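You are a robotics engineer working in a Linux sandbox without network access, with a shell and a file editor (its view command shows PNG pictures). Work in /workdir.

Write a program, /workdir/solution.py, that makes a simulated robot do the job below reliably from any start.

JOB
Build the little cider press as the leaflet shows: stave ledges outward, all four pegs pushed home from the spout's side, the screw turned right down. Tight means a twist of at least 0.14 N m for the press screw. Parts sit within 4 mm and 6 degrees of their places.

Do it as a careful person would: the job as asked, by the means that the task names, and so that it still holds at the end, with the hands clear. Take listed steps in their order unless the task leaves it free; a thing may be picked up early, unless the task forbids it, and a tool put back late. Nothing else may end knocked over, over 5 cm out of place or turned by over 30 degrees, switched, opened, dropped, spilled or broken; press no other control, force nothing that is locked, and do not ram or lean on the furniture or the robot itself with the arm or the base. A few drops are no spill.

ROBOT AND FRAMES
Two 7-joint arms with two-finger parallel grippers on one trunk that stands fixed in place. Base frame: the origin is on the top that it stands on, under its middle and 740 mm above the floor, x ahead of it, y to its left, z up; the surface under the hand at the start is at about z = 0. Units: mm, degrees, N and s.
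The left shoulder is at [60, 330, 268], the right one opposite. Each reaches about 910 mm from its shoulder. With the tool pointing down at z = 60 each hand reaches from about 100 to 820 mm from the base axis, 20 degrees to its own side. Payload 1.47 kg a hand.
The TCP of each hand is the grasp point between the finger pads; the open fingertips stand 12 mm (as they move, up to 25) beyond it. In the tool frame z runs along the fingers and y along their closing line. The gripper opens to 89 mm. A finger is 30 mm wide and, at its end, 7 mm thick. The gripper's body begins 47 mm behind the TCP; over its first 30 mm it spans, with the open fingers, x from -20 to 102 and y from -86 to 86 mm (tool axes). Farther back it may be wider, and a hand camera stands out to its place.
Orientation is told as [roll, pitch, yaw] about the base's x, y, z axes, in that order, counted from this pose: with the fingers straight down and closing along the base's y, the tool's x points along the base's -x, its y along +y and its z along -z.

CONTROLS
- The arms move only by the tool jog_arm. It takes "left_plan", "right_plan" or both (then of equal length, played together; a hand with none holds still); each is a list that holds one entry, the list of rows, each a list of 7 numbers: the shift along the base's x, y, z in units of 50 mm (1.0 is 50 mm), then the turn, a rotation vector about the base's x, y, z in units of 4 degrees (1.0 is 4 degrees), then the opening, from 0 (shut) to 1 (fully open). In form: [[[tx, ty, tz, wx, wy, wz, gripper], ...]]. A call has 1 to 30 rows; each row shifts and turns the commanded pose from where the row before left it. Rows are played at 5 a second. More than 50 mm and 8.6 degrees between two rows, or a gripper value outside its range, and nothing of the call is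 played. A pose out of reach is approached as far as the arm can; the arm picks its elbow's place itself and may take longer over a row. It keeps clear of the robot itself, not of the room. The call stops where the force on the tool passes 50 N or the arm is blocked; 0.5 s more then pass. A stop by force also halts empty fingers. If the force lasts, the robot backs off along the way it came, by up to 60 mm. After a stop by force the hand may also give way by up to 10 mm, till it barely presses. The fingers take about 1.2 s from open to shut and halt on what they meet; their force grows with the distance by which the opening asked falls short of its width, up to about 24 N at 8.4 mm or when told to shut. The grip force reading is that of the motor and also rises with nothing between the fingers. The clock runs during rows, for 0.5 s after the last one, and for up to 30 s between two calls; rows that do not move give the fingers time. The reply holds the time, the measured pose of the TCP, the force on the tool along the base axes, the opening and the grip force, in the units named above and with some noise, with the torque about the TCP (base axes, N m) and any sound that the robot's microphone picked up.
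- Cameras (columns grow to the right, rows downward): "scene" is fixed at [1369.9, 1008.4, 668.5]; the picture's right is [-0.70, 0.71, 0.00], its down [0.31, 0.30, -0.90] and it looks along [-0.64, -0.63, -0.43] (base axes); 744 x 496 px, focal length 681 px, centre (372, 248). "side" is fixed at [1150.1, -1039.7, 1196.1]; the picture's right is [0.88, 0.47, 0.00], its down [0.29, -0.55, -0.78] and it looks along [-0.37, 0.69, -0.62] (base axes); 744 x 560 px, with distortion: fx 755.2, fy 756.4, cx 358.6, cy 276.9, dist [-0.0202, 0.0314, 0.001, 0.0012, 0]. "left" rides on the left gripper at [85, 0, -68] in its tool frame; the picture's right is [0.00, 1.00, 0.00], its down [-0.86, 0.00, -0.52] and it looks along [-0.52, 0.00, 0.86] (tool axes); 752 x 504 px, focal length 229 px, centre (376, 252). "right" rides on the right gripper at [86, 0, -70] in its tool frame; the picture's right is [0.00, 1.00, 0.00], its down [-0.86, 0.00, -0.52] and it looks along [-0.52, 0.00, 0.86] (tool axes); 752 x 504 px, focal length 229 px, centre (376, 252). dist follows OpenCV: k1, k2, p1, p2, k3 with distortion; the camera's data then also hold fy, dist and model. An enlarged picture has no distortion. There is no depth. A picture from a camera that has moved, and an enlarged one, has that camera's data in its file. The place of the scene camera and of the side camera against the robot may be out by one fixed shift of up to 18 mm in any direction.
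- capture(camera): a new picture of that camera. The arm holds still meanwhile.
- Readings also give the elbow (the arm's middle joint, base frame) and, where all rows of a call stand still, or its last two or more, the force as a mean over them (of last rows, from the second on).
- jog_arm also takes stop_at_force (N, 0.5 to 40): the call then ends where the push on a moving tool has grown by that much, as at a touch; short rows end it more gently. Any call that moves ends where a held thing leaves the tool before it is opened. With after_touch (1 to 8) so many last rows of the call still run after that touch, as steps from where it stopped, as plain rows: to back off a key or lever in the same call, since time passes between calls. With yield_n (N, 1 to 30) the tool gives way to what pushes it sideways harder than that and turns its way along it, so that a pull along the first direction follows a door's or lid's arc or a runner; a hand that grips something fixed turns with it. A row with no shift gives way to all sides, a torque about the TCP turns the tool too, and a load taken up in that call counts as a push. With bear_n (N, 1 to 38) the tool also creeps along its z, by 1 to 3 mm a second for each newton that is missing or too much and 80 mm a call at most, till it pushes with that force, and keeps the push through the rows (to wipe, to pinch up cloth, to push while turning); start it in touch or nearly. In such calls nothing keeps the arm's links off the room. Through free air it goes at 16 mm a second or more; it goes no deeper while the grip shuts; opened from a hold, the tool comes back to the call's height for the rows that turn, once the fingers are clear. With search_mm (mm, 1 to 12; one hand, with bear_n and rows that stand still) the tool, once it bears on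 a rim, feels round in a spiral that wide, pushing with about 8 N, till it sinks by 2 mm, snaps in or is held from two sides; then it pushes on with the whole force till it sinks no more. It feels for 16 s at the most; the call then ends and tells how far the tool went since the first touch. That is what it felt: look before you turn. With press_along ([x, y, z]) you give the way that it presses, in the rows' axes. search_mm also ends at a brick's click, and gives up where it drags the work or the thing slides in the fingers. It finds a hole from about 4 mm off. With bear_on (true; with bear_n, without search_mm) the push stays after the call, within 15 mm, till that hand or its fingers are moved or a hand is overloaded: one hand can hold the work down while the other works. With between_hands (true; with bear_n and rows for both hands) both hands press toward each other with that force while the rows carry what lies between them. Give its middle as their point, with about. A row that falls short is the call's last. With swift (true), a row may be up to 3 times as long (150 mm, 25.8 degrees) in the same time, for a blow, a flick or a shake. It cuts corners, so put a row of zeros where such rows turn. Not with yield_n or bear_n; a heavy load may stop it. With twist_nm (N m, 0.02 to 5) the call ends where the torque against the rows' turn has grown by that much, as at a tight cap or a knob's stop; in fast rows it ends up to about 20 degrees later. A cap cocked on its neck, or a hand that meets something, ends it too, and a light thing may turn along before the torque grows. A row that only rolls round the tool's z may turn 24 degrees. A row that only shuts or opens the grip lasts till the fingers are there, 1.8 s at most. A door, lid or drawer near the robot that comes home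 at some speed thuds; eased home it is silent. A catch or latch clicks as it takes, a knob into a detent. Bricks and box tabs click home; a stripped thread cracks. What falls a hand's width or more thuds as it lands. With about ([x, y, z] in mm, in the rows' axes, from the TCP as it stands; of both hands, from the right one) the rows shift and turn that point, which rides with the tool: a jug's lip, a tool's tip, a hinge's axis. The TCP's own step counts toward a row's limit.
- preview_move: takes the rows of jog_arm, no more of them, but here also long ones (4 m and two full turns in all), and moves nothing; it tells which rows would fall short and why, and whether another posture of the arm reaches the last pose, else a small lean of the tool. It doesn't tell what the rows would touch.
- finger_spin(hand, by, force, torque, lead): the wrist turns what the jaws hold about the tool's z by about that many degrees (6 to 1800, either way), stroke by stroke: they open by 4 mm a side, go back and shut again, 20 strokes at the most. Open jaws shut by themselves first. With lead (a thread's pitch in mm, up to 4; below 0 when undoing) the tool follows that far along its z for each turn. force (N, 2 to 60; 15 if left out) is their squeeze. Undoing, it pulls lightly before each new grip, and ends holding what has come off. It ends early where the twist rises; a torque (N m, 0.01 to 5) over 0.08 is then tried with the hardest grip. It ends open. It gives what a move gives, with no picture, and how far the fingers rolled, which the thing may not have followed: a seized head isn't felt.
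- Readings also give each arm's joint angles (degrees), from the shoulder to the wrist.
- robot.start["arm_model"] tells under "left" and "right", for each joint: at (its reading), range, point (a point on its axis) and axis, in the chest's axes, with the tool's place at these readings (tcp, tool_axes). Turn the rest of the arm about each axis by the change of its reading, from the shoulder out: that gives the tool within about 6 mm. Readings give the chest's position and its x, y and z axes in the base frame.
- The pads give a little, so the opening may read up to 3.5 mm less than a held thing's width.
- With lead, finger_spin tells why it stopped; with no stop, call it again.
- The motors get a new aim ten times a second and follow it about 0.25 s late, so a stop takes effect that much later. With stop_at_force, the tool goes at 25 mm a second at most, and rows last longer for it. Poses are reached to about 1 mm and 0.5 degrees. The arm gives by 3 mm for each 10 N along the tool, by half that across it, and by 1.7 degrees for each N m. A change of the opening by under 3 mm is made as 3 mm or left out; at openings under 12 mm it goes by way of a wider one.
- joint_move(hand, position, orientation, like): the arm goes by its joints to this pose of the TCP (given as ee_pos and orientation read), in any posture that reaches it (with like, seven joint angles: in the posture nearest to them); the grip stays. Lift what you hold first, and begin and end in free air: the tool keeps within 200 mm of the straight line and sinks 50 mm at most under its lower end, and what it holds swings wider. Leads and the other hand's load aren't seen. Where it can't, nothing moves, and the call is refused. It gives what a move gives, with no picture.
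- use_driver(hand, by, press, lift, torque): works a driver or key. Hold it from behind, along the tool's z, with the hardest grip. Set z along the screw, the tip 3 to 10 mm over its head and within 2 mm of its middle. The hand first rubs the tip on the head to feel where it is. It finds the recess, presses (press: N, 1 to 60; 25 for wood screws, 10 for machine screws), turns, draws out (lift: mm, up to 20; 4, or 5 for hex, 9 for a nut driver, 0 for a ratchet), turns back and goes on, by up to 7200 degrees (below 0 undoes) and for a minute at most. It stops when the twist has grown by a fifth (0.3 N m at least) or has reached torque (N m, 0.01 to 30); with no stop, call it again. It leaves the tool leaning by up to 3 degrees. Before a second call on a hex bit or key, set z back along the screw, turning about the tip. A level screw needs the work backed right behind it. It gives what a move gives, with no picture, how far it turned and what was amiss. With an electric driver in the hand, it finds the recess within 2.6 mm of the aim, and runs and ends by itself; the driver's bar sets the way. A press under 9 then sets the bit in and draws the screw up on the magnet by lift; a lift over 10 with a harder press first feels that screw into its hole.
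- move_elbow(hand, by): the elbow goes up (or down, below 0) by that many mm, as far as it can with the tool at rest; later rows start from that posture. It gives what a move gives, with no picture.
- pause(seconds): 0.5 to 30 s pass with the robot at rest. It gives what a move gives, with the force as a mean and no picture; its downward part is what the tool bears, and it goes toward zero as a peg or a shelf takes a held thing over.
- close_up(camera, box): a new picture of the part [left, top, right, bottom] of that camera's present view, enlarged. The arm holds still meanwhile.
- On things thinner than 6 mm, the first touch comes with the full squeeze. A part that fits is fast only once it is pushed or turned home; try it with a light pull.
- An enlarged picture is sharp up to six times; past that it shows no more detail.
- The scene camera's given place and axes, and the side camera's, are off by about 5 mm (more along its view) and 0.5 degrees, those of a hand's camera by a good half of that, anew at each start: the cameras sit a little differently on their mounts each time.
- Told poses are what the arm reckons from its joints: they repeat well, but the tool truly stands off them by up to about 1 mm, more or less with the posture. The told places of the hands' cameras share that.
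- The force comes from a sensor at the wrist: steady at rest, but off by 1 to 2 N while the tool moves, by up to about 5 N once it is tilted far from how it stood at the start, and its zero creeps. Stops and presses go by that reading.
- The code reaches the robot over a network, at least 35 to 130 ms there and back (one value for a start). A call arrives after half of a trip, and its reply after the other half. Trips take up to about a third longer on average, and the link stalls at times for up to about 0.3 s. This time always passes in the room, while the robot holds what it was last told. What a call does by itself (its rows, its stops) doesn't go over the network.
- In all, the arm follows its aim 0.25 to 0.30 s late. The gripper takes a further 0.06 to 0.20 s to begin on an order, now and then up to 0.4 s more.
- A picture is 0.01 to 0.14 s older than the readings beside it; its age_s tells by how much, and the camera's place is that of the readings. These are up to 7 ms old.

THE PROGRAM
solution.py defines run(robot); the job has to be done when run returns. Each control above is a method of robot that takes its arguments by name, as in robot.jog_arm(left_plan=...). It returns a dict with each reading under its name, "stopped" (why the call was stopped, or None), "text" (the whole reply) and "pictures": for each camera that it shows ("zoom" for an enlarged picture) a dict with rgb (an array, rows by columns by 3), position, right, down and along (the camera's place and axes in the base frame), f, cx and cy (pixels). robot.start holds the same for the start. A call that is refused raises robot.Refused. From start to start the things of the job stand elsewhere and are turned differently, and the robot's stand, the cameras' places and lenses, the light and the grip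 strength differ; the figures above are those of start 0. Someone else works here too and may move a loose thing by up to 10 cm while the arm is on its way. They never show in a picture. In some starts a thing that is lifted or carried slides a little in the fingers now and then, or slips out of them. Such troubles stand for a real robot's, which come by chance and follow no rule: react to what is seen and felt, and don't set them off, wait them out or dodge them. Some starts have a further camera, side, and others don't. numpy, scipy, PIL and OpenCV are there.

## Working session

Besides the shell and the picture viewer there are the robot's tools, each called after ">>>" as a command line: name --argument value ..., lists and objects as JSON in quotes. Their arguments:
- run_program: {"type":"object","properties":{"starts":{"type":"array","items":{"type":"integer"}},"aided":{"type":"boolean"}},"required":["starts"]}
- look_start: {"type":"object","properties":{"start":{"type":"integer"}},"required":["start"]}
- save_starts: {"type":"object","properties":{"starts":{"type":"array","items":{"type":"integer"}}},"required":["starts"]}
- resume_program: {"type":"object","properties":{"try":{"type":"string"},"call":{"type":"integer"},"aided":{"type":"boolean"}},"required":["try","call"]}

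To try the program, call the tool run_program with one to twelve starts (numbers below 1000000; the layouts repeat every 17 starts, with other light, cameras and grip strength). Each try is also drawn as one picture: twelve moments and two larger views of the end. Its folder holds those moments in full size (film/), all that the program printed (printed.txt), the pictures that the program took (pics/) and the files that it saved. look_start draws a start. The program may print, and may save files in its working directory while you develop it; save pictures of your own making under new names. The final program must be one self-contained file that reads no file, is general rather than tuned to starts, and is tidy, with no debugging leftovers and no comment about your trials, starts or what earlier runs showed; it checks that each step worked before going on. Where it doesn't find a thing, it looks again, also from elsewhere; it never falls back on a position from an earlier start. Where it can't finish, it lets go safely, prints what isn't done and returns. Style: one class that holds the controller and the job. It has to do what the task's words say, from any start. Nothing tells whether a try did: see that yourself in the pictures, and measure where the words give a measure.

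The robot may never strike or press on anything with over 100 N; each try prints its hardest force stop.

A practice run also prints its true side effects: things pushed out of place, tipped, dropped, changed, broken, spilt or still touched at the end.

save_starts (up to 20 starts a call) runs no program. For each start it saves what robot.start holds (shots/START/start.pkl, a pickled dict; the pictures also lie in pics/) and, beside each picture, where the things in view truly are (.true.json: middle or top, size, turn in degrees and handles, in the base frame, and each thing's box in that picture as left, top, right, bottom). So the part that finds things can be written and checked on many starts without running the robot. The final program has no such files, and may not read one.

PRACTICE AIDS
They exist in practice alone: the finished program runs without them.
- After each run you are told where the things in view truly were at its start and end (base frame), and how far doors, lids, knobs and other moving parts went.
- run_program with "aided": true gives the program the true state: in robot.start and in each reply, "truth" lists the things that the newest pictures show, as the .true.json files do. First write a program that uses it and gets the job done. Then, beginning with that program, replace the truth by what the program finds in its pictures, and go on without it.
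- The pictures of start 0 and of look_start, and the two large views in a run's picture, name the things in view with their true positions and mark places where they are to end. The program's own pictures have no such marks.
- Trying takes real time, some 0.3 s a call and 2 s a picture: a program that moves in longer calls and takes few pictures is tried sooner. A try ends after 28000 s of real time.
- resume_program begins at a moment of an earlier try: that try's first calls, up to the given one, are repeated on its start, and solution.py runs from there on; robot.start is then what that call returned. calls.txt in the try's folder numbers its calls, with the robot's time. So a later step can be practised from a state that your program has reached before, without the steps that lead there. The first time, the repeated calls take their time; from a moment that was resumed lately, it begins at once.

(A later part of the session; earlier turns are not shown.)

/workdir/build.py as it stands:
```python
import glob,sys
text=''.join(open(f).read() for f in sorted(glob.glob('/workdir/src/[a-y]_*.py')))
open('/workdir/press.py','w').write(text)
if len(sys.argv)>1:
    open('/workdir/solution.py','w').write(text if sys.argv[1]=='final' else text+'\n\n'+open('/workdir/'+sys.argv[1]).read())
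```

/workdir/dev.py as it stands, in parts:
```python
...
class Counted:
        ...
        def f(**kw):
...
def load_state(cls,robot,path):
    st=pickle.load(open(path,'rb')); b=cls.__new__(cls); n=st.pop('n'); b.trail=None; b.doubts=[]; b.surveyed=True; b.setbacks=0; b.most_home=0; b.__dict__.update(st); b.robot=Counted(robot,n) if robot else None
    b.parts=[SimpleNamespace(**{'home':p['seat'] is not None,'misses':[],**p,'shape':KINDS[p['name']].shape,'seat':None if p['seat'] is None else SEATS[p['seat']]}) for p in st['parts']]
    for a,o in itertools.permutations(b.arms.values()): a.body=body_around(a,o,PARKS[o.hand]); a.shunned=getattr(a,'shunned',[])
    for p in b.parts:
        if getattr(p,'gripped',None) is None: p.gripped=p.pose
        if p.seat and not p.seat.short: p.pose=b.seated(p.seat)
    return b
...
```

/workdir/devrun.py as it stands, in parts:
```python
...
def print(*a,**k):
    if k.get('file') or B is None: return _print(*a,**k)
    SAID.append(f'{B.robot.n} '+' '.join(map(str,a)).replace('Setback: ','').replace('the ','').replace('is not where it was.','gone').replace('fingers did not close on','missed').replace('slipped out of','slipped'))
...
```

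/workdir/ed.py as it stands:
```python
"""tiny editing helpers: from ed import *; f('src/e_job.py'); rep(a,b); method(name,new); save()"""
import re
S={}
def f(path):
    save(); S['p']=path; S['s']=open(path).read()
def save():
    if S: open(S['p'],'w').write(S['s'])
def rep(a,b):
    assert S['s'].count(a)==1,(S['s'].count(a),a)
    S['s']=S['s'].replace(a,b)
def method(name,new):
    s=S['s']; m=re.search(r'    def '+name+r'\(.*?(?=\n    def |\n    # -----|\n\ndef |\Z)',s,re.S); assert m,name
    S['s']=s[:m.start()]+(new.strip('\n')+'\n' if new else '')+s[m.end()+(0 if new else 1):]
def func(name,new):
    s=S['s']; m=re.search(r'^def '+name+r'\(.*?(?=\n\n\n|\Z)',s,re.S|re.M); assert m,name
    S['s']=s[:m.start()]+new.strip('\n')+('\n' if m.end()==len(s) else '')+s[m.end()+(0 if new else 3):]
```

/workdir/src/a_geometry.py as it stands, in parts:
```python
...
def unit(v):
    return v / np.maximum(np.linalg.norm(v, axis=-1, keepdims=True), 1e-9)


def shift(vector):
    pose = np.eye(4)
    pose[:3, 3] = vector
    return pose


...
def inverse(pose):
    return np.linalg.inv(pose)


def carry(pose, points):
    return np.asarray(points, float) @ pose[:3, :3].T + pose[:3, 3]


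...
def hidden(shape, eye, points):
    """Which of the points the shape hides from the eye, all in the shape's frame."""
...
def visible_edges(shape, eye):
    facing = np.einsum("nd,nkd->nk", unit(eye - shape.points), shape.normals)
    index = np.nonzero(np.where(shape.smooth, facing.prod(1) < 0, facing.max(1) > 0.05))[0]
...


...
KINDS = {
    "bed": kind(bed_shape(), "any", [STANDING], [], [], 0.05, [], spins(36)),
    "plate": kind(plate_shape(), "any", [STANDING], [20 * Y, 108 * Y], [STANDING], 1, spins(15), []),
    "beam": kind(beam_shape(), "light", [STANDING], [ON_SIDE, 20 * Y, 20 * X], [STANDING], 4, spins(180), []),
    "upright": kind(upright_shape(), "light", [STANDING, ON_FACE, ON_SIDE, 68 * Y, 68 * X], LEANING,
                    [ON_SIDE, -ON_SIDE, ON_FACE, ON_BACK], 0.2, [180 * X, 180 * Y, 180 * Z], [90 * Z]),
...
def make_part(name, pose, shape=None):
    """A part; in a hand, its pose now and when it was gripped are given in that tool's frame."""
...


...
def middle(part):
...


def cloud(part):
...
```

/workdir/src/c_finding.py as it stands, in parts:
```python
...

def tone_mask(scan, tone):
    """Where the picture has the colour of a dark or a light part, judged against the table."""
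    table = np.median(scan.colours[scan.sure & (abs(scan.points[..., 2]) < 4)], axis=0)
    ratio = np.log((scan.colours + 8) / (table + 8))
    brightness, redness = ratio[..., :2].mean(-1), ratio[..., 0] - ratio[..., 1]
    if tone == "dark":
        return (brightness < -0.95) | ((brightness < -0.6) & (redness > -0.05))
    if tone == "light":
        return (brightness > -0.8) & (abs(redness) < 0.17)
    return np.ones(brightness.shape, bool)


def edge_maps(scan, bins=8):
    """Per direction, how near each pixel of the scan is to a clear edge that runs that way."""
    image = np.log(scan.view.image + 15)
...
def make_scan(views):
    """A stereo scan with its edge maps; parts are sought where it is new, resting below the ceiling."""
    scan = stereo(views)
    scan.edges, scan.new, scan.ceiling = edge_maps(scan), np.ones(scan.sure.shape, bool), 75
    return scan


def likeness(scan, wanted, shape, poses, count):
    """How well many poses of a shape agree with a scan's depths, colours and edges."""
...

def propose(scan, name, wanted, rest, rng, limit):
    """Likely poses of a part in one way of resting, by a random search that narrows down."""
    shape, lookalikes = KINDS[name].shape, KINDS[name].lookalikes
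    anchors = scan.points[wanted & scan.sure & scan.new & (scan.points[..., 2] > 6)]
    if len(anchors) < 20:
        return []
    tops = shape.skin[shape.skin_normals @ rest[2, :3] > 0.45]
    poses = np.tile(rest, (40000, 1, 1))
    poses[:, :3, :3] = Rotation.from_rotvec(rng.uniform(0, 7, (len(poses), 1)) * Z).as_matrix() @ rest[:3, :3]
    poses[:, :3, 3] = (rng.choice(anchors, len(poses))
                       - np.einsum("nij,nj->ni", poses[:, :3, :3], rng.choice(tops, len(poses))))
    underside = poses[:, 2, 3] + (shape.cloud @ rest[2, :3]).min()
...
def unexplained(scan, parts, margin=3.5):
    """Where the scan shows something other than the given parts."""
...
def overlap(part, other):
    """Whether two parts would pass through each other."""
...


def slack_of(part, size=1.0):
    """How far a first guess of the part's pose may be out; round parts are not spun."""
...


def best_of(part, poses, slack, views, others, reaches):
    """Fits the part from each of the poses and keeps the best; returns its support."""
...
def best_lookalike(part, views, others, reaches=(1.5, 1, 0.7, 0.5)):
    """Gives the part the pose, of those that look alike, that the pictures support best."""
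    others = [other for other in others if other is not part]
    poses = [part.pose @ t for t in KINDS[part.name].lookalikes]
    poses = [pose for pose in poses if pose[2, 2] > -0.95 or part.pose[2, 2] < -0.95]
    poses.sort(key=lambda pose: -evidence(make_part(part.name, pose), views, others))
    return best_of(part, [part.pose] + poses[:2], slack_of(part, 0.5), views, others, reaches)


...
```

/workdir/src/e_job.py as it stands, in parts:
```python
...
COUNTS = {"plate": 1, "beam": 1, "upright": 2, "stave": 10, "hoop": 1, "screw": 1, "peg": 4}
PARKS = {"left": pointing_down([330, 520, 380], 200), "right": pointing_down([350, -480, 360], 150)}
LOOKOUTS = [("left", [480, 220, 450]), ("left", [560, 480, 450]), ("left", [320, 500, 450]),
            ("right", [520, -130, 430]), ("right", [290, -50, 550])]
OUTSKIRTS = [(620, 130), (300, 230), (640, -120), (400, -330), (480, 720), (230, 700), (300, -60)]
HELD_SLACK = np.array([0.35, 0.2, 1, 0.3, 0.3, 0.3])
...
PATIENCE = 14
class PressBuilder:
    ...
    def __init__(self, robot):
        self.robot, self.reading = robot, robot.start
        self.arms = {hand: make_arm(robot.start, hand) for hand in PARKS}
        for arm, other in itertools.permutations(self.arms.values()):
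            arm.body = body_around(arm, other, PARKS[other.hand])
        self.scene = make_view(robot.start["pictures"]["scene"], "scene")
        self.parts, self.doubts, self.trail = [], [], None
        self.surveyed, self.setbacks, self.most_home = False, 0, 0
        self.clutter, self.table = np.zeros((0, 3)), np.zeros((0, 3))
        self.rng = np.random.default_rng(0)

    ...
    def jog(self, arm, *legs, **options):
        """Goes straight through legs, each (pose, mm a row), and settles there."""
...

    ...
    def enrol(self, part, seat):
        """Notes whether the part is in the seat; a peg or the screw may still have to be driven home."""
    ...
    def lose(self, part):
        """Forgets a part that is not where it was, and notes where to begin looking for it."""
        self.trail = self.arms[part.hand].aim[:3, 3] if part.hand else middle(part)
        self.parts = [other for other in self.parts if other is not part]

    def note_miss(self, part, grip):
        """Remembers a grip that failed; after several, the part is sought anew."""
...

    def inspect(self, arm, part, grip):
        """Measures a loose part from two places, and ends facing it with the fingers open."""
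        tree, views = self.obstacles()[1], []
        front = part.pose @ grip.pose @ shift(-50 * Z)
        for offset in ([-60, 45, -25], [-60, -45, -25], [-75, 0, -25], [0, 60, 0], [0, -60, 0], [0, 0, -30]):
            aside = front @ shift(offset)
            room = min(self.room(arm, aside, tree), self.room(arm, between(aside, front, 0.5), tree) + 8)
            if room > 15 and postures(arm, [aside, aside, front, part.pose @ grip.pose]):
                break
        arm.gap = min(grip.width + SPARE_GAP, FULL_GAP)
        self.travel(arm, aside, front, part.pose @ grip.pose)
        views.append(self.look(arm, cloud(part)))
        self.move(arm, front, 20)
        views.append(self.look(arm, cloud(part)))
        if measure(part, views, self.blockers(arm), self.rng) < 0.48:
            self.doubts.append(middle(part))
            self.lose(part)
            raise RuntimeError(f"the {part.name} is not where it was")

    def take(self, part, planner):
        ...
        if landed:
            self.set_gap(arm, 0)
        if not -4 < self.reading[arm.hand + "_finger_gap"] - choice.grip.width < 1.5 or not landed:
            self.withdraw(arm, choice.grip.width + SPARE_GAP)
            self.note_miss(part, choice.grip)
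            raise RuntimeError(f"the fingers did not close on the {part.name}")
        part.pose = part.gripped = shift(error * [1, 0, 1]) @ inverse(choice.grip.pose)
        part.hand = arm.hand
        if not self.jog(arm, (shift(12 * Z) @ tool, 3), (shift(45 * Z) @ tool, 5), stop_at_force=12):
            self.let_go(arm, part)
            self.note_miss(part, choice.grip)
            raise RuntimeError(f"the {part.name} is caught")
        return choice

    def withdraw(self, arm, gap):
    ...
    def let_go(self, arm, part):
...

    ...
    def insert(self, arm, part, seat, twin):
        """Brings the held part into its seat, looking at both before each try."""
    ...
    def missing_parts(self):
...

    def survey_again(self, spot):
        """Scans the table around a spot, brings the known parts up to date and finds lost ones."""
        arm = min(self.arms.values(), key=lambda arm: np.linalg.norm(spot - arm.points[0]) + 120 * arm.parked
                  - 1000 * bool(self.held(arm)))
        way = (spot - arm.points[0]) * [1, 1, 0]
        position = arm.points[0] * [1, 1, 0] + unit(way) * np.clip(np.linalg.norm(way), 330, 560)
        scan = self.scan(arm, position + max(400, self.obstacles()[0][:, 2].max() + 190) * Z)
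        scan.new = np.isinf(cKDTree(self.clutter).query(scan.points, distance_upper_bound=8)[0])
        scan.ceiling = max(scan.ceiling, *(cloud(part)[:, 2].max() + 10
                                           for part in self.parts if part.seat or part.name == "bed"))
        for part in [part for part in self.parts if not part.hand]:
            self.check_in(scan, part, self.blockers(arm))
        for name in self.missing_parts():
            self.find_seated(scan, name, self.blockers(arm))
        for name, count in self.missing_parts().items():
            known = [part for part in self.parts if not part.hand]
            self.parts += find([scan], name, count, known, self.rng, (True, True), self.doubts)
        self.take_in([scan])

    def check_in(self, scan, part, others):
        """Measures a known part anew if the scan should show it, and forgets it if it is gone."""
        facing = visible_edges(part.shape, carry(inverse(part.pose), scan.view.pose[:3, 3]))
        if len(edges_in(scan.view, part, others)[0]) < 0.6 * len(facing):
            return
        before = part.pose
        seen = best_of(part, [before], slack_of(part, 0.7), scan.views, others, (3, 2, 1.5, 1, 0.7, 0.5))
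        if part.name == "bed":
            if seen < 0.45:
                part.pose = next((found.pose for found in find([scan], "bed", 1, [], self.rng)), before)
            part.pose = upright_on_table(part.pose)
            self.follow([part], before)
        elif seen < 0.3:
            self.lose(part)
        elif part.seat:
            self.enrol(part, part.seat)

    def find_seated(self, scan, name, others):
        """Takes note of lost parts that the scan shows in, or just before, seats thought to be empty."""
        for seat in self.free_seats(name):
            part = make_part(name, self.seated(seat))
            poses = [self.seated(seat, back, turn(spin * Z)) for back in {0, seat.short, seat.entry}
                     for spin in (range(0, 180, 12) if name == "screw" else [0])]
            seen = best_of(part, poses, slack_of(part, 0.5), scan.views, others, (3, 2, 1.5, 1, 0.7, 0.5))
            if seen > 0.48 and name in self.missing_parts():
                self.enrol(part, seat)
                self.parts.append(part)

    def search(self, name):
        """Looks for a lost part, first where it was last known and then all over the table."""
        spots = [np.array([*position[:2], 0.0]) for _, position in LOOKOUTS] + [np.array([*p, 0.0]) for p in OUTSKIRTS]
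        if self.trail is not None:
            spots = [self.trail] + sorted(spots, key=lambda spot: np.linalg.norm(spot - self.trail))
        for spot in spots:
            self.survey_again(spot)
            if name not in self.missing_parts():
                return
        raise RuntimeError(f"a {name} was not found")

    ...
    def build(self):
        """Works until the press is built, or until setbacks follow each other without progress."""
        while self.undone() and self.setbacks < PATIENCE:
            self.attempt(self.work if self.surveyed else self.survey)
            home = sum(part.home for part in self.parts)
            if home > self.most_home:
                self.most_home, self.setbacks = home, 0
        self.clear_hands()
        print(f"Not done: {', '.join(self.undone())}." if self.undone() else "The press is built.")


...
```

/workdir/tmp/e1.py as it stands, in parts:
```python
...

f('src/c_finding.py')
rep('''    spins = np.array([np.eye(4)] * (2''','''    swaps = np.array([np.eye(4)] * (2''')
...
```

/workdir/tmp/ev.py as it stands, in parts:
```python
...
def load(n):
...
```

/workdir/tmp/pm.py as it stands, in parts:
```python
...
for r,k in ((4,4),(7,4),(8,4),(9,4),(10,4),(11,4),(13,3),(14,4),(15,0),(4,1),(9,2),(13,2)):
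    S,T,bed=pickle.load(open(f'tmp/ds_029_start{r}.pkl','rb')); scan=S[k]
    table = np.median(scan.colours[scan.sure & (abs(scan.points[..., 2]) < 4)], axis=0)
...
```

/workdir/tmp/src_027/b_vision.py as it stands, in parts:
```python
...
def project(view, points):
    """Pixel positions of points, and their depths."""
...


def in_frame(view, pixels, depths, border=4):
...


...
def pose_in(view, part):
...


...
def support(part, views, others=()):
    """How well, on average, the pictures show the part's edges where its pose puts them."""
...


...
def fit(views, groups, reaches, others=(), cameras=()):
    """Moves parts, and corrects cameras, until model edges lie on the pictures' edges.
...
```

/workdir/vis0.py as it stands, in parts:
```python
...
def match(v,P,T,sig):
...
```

View /workdir/tmp/m1.png

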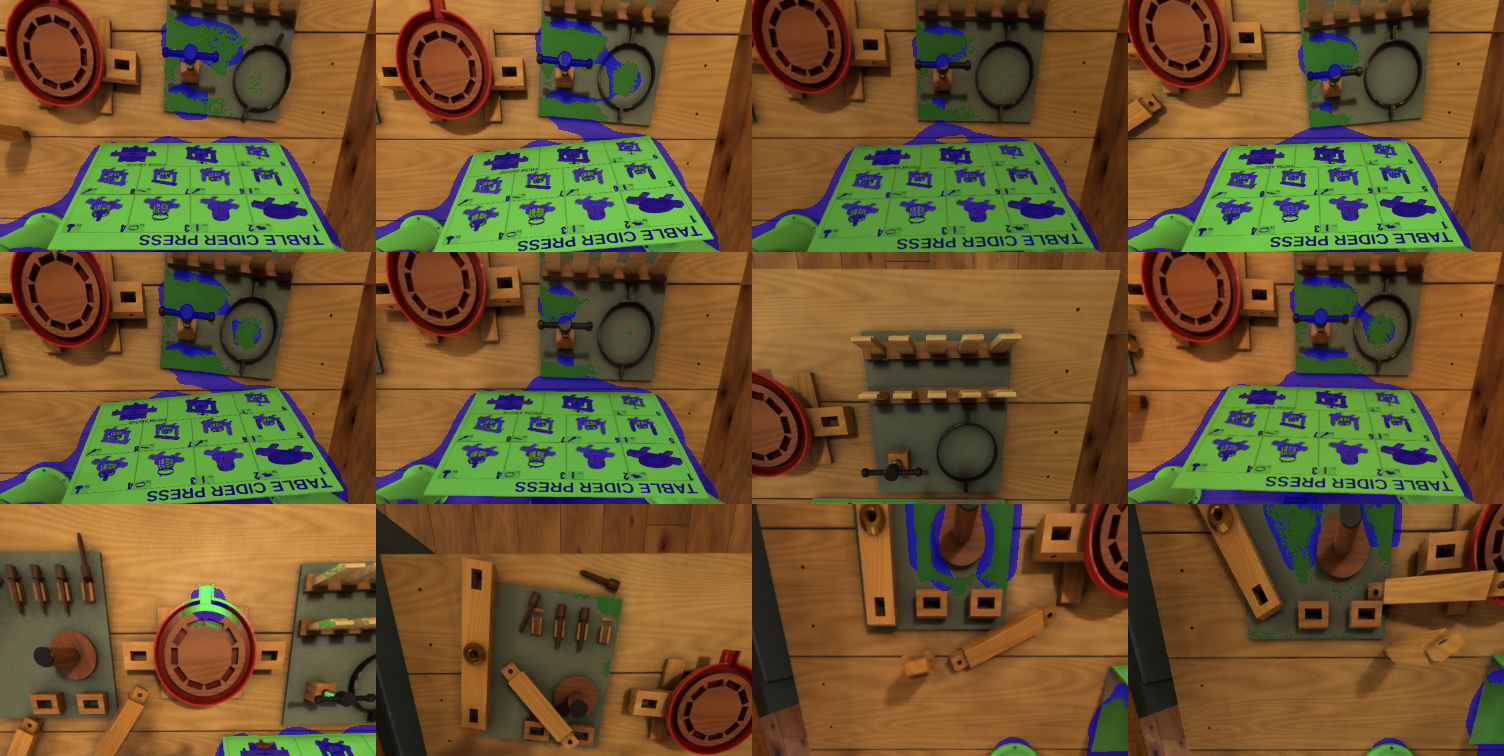

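```bash
cd /workdir && cat > tmp/e3.py <<'EOF'
import sys; sys.path.insert(0,'/workdir')
from ed import *
f('src/b_vision.py')
func('edges_in','''
def unhidden(view, points, others):
    """Which of the points lie in the picture and behind none of the other parts."""
    shown = in_frame(view, *project(view, points))
    for other in others if shown.any() else ():
        back = inverse(pose_in(view, other))
        own, eye = carry(back, points), carry(back, view.pose[:3, 3])
        near = shown & (np.linalg.norm(np.cross(unit(own - eye), other.shape.middle - eye), axis=1)
                        < other.shape.radius)
        if near.any():
            shown[near] = ~hidden(other.shape, eye, own[near])
    return shown


def edges_in(view, part, others=()):
    """The part's edge samples that the view should show: their indices and base positions."""
    pose = pose_in(view, part)
    index = visible_edges(part.shape, carry(inverse(pose), view.pose[:3, 3]))
    points = carry(pose, part.shape.points[index])
    shown = unhidden(view, points, [other for other in others if other is not part])
    return index[shown], points[shown]


def mottling(part, views, others):
    """The share of the part's plain faces where the pictures show sharp edges."""
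    inner = cKDTree(part.shape.points).query(part.shape.skin)[0] > 4
    points, normals = carry(part.pose, part.shape.skin[inner]), part.shape.skin_normals[inner] @ part.pose[:3, :3].T
    marked = [np.zeros(30)]
    for view in views:
        facing = points[(unit(view.pose[:3, 3] - points) * normals).sum(1) > 0.5]
        pixels, depths = project(view, facing[unhidden(view, facing, [part, *others])])
        if len(pixels):
            window = np.ones([2 + int(2.5 * view.lens[0, 0] / depths.mean())] * 2)
            spread = cv2.morphologyEx(np.log(view.image + 15), cv2.MORPH_GRADIENT, window)
            marked.append(spread[tuple(np.int32(pixels + 0.5).T[::-1])].max(1) > 0.4)
    return np.concatenate(marked).mean()
''')
f('src/c_finding.py')
func('tone_mask','''
def tone_mask(scan, tone):
    """Where the picture has the colour of a dark or a light part, and is no drawing on the leaflet."""
    table = np.median(scan.colours[scan.sure & (abs(scan.points[..., 2]) < 4)], axis=0)
    ratio = np.log((scan.colours + 8) / (table + 8))
    brightness, redness = ratio[..., :2].mean(-1), ratio[..., 0] - ratio[..., 1]
    paper = (ratio[..., 2] > np.maximum(ratio[..., 0] + 0.35, 0.4)) & (scan.points[..., 2] > 18)
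    wanted = cv2.blur(np.float32(paper), (41, 41)) < 0.25
    if tone == "dark":
        return wanted & ((brightness < -0.95) | ((brightness < -0.6) & (redness > -0.05)))
    if tone == "light":
        return wanted & (brightness > -0.8) & (abs(redness) < 0.17)
    return wanted
''')
rep('''    """A stereo scan with its edge maps; parts are sought where it is new, resting below the ceiling."""''',
'''    """A stereo scan with its edge maps, where it shows something new, and how high parts may rest."""''')
rep('''def propose(scan, name, wanted, rest, rng, limit):''','''def propose(scan, name, wanted, rest, only_new, rng, limit):''')
rep('''wanted & scan.sure & scan.new & (scan''','''wanted & scan.sure & (scan.new | (not only_new)) & (scan''')
rep('''    return best_of(part, [part.pose] + poses[:2], slack_of(part, 0.5), views, others, reaches)
''','''    seen = best_of(part, [part.pose] + poses[:2], slack_of(part, 0.5), views, others, reaches)
    return seen - (mottling(part, views, others) if part.name == "stave" and part.pose[2, 2] < 0.9 else 0)
''')
rep('''    """Gives the part the pose, of those that look alike, that the pictures support best."""''',
'''    """Gives the part the best of the poses that look alike, and returns its support.

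    A lying stave must also be plain, unlike the slotted rack that has the same width.
    """''')
func('find','''
def find(scans, name, count, known, rng, doubts=()):
    """Up to count parts of a kind that the scans show besides the known parts.

    Later rounds also try fallen poses and old clutter, and ask for less support. doubts lists
    places where a closer look showed no part; a find there needs more.
    """
    found, checked = [], []
    views = [view for scan in scans for view in scan.views]
    for fallen, only_new, needed in ((False, True, 0.5), (True, True, 0.5), (False, False, 0.46), (True, False, 0.39)):
        candidates, lack = [], count - len(found)
        for scan in scans:
            wanted = tone_mask(scan, KINDS[name].tone) & unexplained(scan, known + found)
            for rest in KINDS[name].rests + fallen * KINDS[name].fallen:
                candidates += propose(scan, name, wanted, rest, only_new, rng, lack + 2)
        for pose, score in sorted(candidates, key=lambda c: -c[1])[:3 * lack + 3]:
            part = make_part(name, pose)
            if score > 0.7 and not any(overlap(part, other) for other in known + found):
                fit(views, [([part], slack_of(part))], (3, 2, 1.5, 1, 0.7, 0.5), known + found)
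                if support(part, views, known + found) > 0.3 and cloud(part)[:, 2].min() > -6:
                    doubt = 0.08 * sum(np.linalg.norm(middle(part) - place) < 25 for place in doubts)
                    checked.append((best_lookalike(part, views, known + found) - doubt, score, part))
        for seen, _, part in sorted(checked, key=lambda c: -c[0] - 0.2 * c[1]):
            if len(found) < count and seen > needed and not any(overlap(part, other) for other in known + found):
                found.append(part)
        if len(found) == count:
            break
    return found
''')
f('src/e_job.py')
rep('''            ("right", [520, -130, 430]), ("right", [290, -50, 550])]''','''            ("right", [460, -130, 450]), ("right", [660, -130, 430]), ("right", [290, -50, 550])]''')
rep('''OUTSKIRTS = [(620, 130), (300, 230), (640, -120), (400, -330), (480, 720), (230, 700), (300, -60)]''',
'''SEARCH_SPOTS = [(520, 220), (620, 480), (380, 500), (520, -130), (700, 130), (330, 230), (700, -120), (450, -330),
                (540, 720), (280, 740), (330, -60)]''')
rep('''self.parts, self.doubts, self.trail = [], [], None''','''self.parts, self.doubts, self.unsearched = [], [], []''')
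rep('''        self.trail = self.arms[part.hand].aim[:3, 3] if part.hand else middle(part)
''','''        place = self.arms[part.hand].aim[:3, 3] if part.hand else middle(part)
        spots = sorted((np.array([*spot, 0.0]) for spot in SEARCH_SPOTS), key=lambda s: np.linalg.norm(s - place))
        self.unsearched = [place, *(self.unsearched or spots)]
''')
rep('''self.rng) < 0.48:''','''self.rng) < 0.53:''')
method('search','''
    def search(self, name):
        """Looks for a lost part, first where it was last known and then all over the table."""
        self.unsearched = self.unsearched or [np.array([*spot, 0.0]) for spot in SEARCH_SPOTS]
        while name in self.missing_parts():
            if not self.unsearched:
                self.setbacks += PATIENCE // 3
                raise RuntimeError(f"a {name} was not found")
            self.survey_again(self.unsearched.pop(0))
''')
rep('''                self.most_home, self.setbacks = home, 0
''','''                self.most_home, self.setbacks = home, 0
                self.unsearched = self.unsearched if self.missing_parts() else []
''')
rep('''np.clip(np.linalg.norm(way), 330, 560)''','''np.clip(np.linalg.norm(way) - 70, 330, 580)''')
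rep('''known, self.rng, (True, True), self.doubts)''','''known, self.rng, self.doubts)''')
rep('''            if seen > 0.48 and name in self.missing_parts():
                self.enrol(part, seat)
                self.parts.append(part)''','''            solid = likeness(scan, scan.sure | True, part.shape, part.pose[None], 400)[0] > 0.7
            if seen > 0.5 and solid and name in self.missing_parts():
                self.enrol(part, seat)
                self.parts.append(part)''')
rep('''        if not self.jog(arm, (shift(12 * Z) @ tool, 3), (shift(45 * Z) @ tool, 5), stop_at_force=12):
            self.let_go(arm, part)
            self.note_miss(part, choice.grip)
            raise RuntimeError(f"the {part.name} is caught")
        return choice
''','''        if not self.lift(arm, part):
            self.jog(arm, (tool, 3), stop_at_force=4)
            self.let_go(arm, part)
            self.note_miss(part, choice.grip)
            raise RuntimeError(f"the {part.name} is caught")
        return choice

    def lift(self, arm, part):
        """Lifts the gripped part in stages; tells whether nothing else came with it."""
        start, idle = arm.aim, self.reading[arm.hand + "_ft_force"][2]
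        for height, step in ((8, 2), (45, 5)):
            free = self.jog(arm, (shift(height * Z) @ start, step), stop_at_force=7)
            if not free or idle - self.reading[arm.hand + "_ft_force"][2] > (5.5 if part.name == "beam" else 3.2):
                return False
        return True
''')
save()
EOF
./p tmp/e3.py; ./p build.py; sed -i 's/b.trail=None; /b.unsearched=[]; /' dev.py
cat > tmp/wt.py <<'EOF'
import re,glob,numpy as np
R={}
for fn in glob.glob('/workdir/runs/02[679]_*/log.txt'):
    L=open(fn).read().split('\n')
    for i,l in enumerate(L):
        m=re.match(r'# put (\w+)',l)
        if m and all(re.match(r'\d+ jog',L[i-k]) for k in (1,2,3)):
            F=[eval(re.search(r'F (\[.*?\])',L[i-k]).group(1))[2] for k in (3,2,1)]
            R.setdefault(m.group(1),[]).append((F[1]-F[2],F[0]-F[1]))
for k,v in R.items(): v=np.array(v); print(k,len(v),np.sort(v[:,0])[[0,len(v)//2,-3,-2,-1]].round(1),np.sort(v[:,1])[[0,1,len(v)//2,-2,-1]].round(1))
EOF
./p tmp/wt.py
cat > tmp/tf.py <<'EOF'
import sys; sys.path.insert(0,'/workdir')
from ost import *
for r in sys.argv[1:]:
    S,T,bed=pickle.load(open(f'tmp/ds_029_start{r}.pkl','rb'))
    for s in S:
        for v in s.views: v.image=v.image.astype(np.float32)
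    parts=[make_part('bed',bed)]; rng=np.random.default_rng(0); t=time.time(); out=''
    for name,count in COUNTS.items():
        F=find(S,name,count,parts,rng); parts+=F
        TT=[middle(make_part(n,p)) for n,p in T if n==name]
        out+=f' {name}:'+','.join(f"{p.support:.2f}"[2:]+('' if any(np.linalg.norm(middle(p)-m)<14 for m in TT) else '?'+str(middle(p).round().astype(int).tolist()).replace(' ','')) for p in F)+('' if len(F)==count else ' MISSING')
    print(r,round(time.time()-t),out,flush=True)
EOF
(./p tmp/tf.py 4 7 10 11 & ./p tmp/tf.py 13 14 15 8; wait)
```

```text
stave 233 [-0.2  0.4  7.   8.1 11.6] [-1.5 -0.4 -0.1  0.1  0.2]
hoop 21 [1.6 1.9 2.1 2.1 2.3] [-0.5 -0.4 -0.2 -0.1 -0.1]
plate 21 [1.  1.5 1.7 1.7 1.8] [-0.4 -0.4 -0.2 -0.1 -0. ]
upright 44 [1.1 1.5 1.8 1.9 1.9] [-0.5 -0.4 -0.2 -0.   0.1]
peg 61 [-0.1  0.2  0.5  0.5  0.9] [-0.5 -0.2 -0.1  0.8  1.4]
beam 15 [3.3 3.7 3.9 3.9 5. ] [-1.5 -0.4 -0.2 -0.1 -0.1]
screw 14 [2.  2.4 2.6 2.6 3. ] [-0.7 -0.3 -0.2 -0.   0. ]
4 88  plate:62 beam:74 upright:70,61 stave:56,56,54,51,54,53,51,50,50,51 hoop:53 screw:56 peg:71,65,58,57
13 144  plate:55 beam:65?[517,644,30] upright:55,48 stave:59,60,51,57,55,51,48,49,49?[602,-123,57],48?[529,-75,67] hoop:53 screw:51?[410,-51,63] peg:59?[584,395,23],56?[699,434,3],53?[585,521,19],52?[585,479,19]
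7 89  plate:64 beam:74 upright:64,58 stave:55,55,56,56,56,50,56,53,55,54 hoop:62 screw:59 peg:69,60,58,61
10 90  plate:56 beam:70 upright:56,51 stave:56,55,53,53,52,52,52?[536,-184,63],47,50,52 hoop:55 screw:54?[431,-48,64] peg:68?[660,378,13],64,55,52
14 127  plate:56 beam:71 upright:64,57 stave:52,53,55,54,46?[539,-135,62],51,49,49,48,47 hoop:53 screw:52 peg:57,57,56,53
11 82  plate:57 beam:71?[540,647,28] upright:59,53 stave:53,53,57,57,51,53,50,52,48,48?[526,-181,68] hoop:54?[419,-182,19] screw:53?[413,-51,64] peg:61?[655,510,11],57?[585,394,22],55?[586,478,18],52?[586,436,18]
15 120  plate:62 beam:68 upright:59,56 stave:55,54,58,56,51,51,49,49,52,47 hoop:50 screw:53 peg:62,56,53,53
8 97  plate:54 beam:65 upright:61,56 stave:53,51,51,53,50,48,47,49,50,49 hoop:55 screw:49 peg:71,61,58,59
```

```bash
cd /workdir && cat > tmp/e4.py <<'EOF'
import sys; sys.path.insert(0,'/workdir')
from ed import *
f('src/e_job.py')
rep('''PARKS = {''','''WEIGHTS = {"plate": 1.8, "beam": 4, "upright": 1.8, "stave": 0.4, "hoop": 2, "screw": 2.6, "peg": 0.3}
PARKS = {''')
method('lift','''
    def lift(self, arm, part):
        """Lifts the gripped part in stages; tells whether it weighs no more than it should."""
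        start, idle, weight = arm.aim, self.reading[arm.hand + "_ft_force"][2], WEIGHTS[part.name]
        return all(self.jog(arm, (shift(height * Z) @ start, step), stop_at_force=weight + 6)
                   and idle - self.reading[arm.hand + "_ft_force"][2] < weight + 2.5
                   for height, step in ((8, 2), (45, 5)))
''')
save()
EOF
./p tmp/e4.py; ./p build.py; grep "^#" runs/029_start11/log.txt | sed -e 's/np.float64//g' -e 's/, /,/g' -e 's/  */ /g' | awk '/inspect upright/{f=1} f' | head -26 | cut -c3-170; echo; grep "^#" runs/029_start13/log.txt | sed -e 's/np.float64//g' -e 's/, /,/g' -e 's/  */ /g' | grep -B24 -m1 "bed is not where" | cut -c3-170
```

```text
inspect upright ([290.2,504.7,17.7],[-153.8,88.1,85.6]) left grip ([-14.5,0.0,158.4],[0.0,-60.0,180.0]) 30
fit inspect upright [-1. -0.24 0.14 -0.08 0.47 -1.73] s0.64/0.63
put upright left cost 5.5 [13]
fit guide bed [ 1.18 -0.06 -0.05 -0. -0. 0.21] 0.66
fit held upright [-0.07 0.76 -1.27 0.15 0.1 0.17] s0.69/0.29 2s
fit guide bed [-0.07 -0.05 -0.13 -0. 0. 0.02] 0.66
enter True [-0.43 0.16 1.32 0.21 -0.01 0.08]
fit sits upright [ 0.22 0.05 0.42 -0.08 -0.03 -0.02] s0.68/0.34
sits True short 1.7
tate 593 ['hoop']
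inspect upright ([304.6,417.7,0.2],[149.9,-0.2,0.1]) left grip ([0.0,-8.2,164.2],[-90.0,30.0,180.0]) 36
fit inspect upright [-0.79 -0.7 0.24 0.01 0.21 -0.56] s0.66/0.62
put upright left cost 4.8 [12]
no swing left ([310.0,425.2,209.6],[59.3,30.1,-180.0]) ([504.2,63.8,256.6],[2.4,30.0,-180.0])
fit guide bed [-0.69 -0.4 -0.05 -0. -0. -0.31] 0.43
fit held upright [-0.51 0.21 0.24 0.17 -0.23 0.06] s0.56/0.54 3s
fit guide bed [-0.25 0.13 -0.21 -0. -0. -0.03] 0.43
fit held upright [-0.57 0.28 0.52 0.19 -0.25 0.04] s0.57/0.54 2s
fit guide bed [ 0.25 -0.04 0.46 -0. -0. 0.01] 0.43
fit held upright [-0.53 0.22 -0.03 0.15 -0.21 0.06] s0.56/0.56 2s
fit guide bed [-0.33 -0.08 -0.24 -0. -0. 0.01] 0.43
fit held upright [-0.61 0.2 0.28 0.16 -0.25 0.06] s0.55/0.52 11s
fit guide bed [ 0.41 -0.05 0.13 0. -0. -0.01] 0.43
fit held upright [-0.36 0.24 -0.17 0.14 -0.32 0.03] s0.58/0.47 15s
fit guide bed [-0.2 0.11 -0.01 -0. -0. 0.01] 0.43
fit held upright [-0.65 0.3 0.16 0.19 -0.23 0.04] s0.56/0.52 14s

fit inspect plate [ 0.52 0.38 -0.71 -0.06 0.43 0. ] s0.69/0.68
put plate left cost 0.0 [11]
fit guide bed [-0.16 -0.17 0.28 -0. 0. 0. ] 0.75
fit held plate [-0.49 -0.39 0.26 0.07 -0.04 0.02] s0.64/0.59 2s
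fit guide bed [-0.07 -0.03 -0.05 -0. 0.01 -0. ] 0.76
enter True [-1.32 -1. 0.33 -0.14 0.07 -0.03]
fit sits plate [ 0.5 0.39 -0.32 0.23 0.01 -0. ] s0.67/0.63
sits True short 0.0
tate 646 ['stave']
inspect upright ([327.6,-349.8,11.9],[90.0,0.7,89.3]) right grip ([0.0,14.2,158.2],[-90.0,-60.0,180.0]) 36
fit inspect upright [ 0.07 2.45 0.88 0.38 -0.18 -0.25] s0.71/0.68
put upright right cost 9.0 [12]
fit guide bed [ 1.93 -1.05 0.96 -0. -0. -0.26] 0.46
fit held upright [-1.98 -0.28 2.15 0.24 -0.18 0.12] s0.47/0.56 13s
fit guide bed [ 0.06 0.1 0.03 -0. -0. 0.04] 0.50
enter True [-0.04 0.08 0.67 -0.13 -0.09 -0.22]
fit sits upright [-0.2 -0.38 0.25 0.3 -0.2 -0.13] s0.60/0.72
sits True short 0.9
tate 672 ['stave']
inspect upright ([325.3,349.7,1.2],[-51.7,0.0,0.2]) right grip ([8.4,0.0,164.5],[180.0,-30.0,180.0]) 30
fit inspect upright [-0.61 0.48 -1.23 -0.06 0.02 -0.26] s0.64/0.62
put upright right cost 3.0 [13]
survey_again [476. 182. 2.] new [] missing {} 14
fit guide bed [-0.24 0.77 0.1 -0. 0. 0.65] 0.26
EXC the bed is not where it was
```

```bash
cd /workdir && ls && wc -l src/*
```

```text
__pycache__
ba.py
build.py
cfg.json
dev.py
dev0.py
dev1.py
devrun.py
ed.py
lg
lx
m2.py
m3.py
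m4.py
m5.py
m6.py
m7.py
m_bed.py
map.py
ost.py
p
pics
press.py
runs
shots
show.py
show2.py
solution.py
src
start0
tmp
tools.py
vis0.py
  290 src/a_geometry.py
  247 src/b_vision.py
  233 src/c_finding.py
  209 src/d_arm.py
  887 src/e_job.py
 1866 total
```

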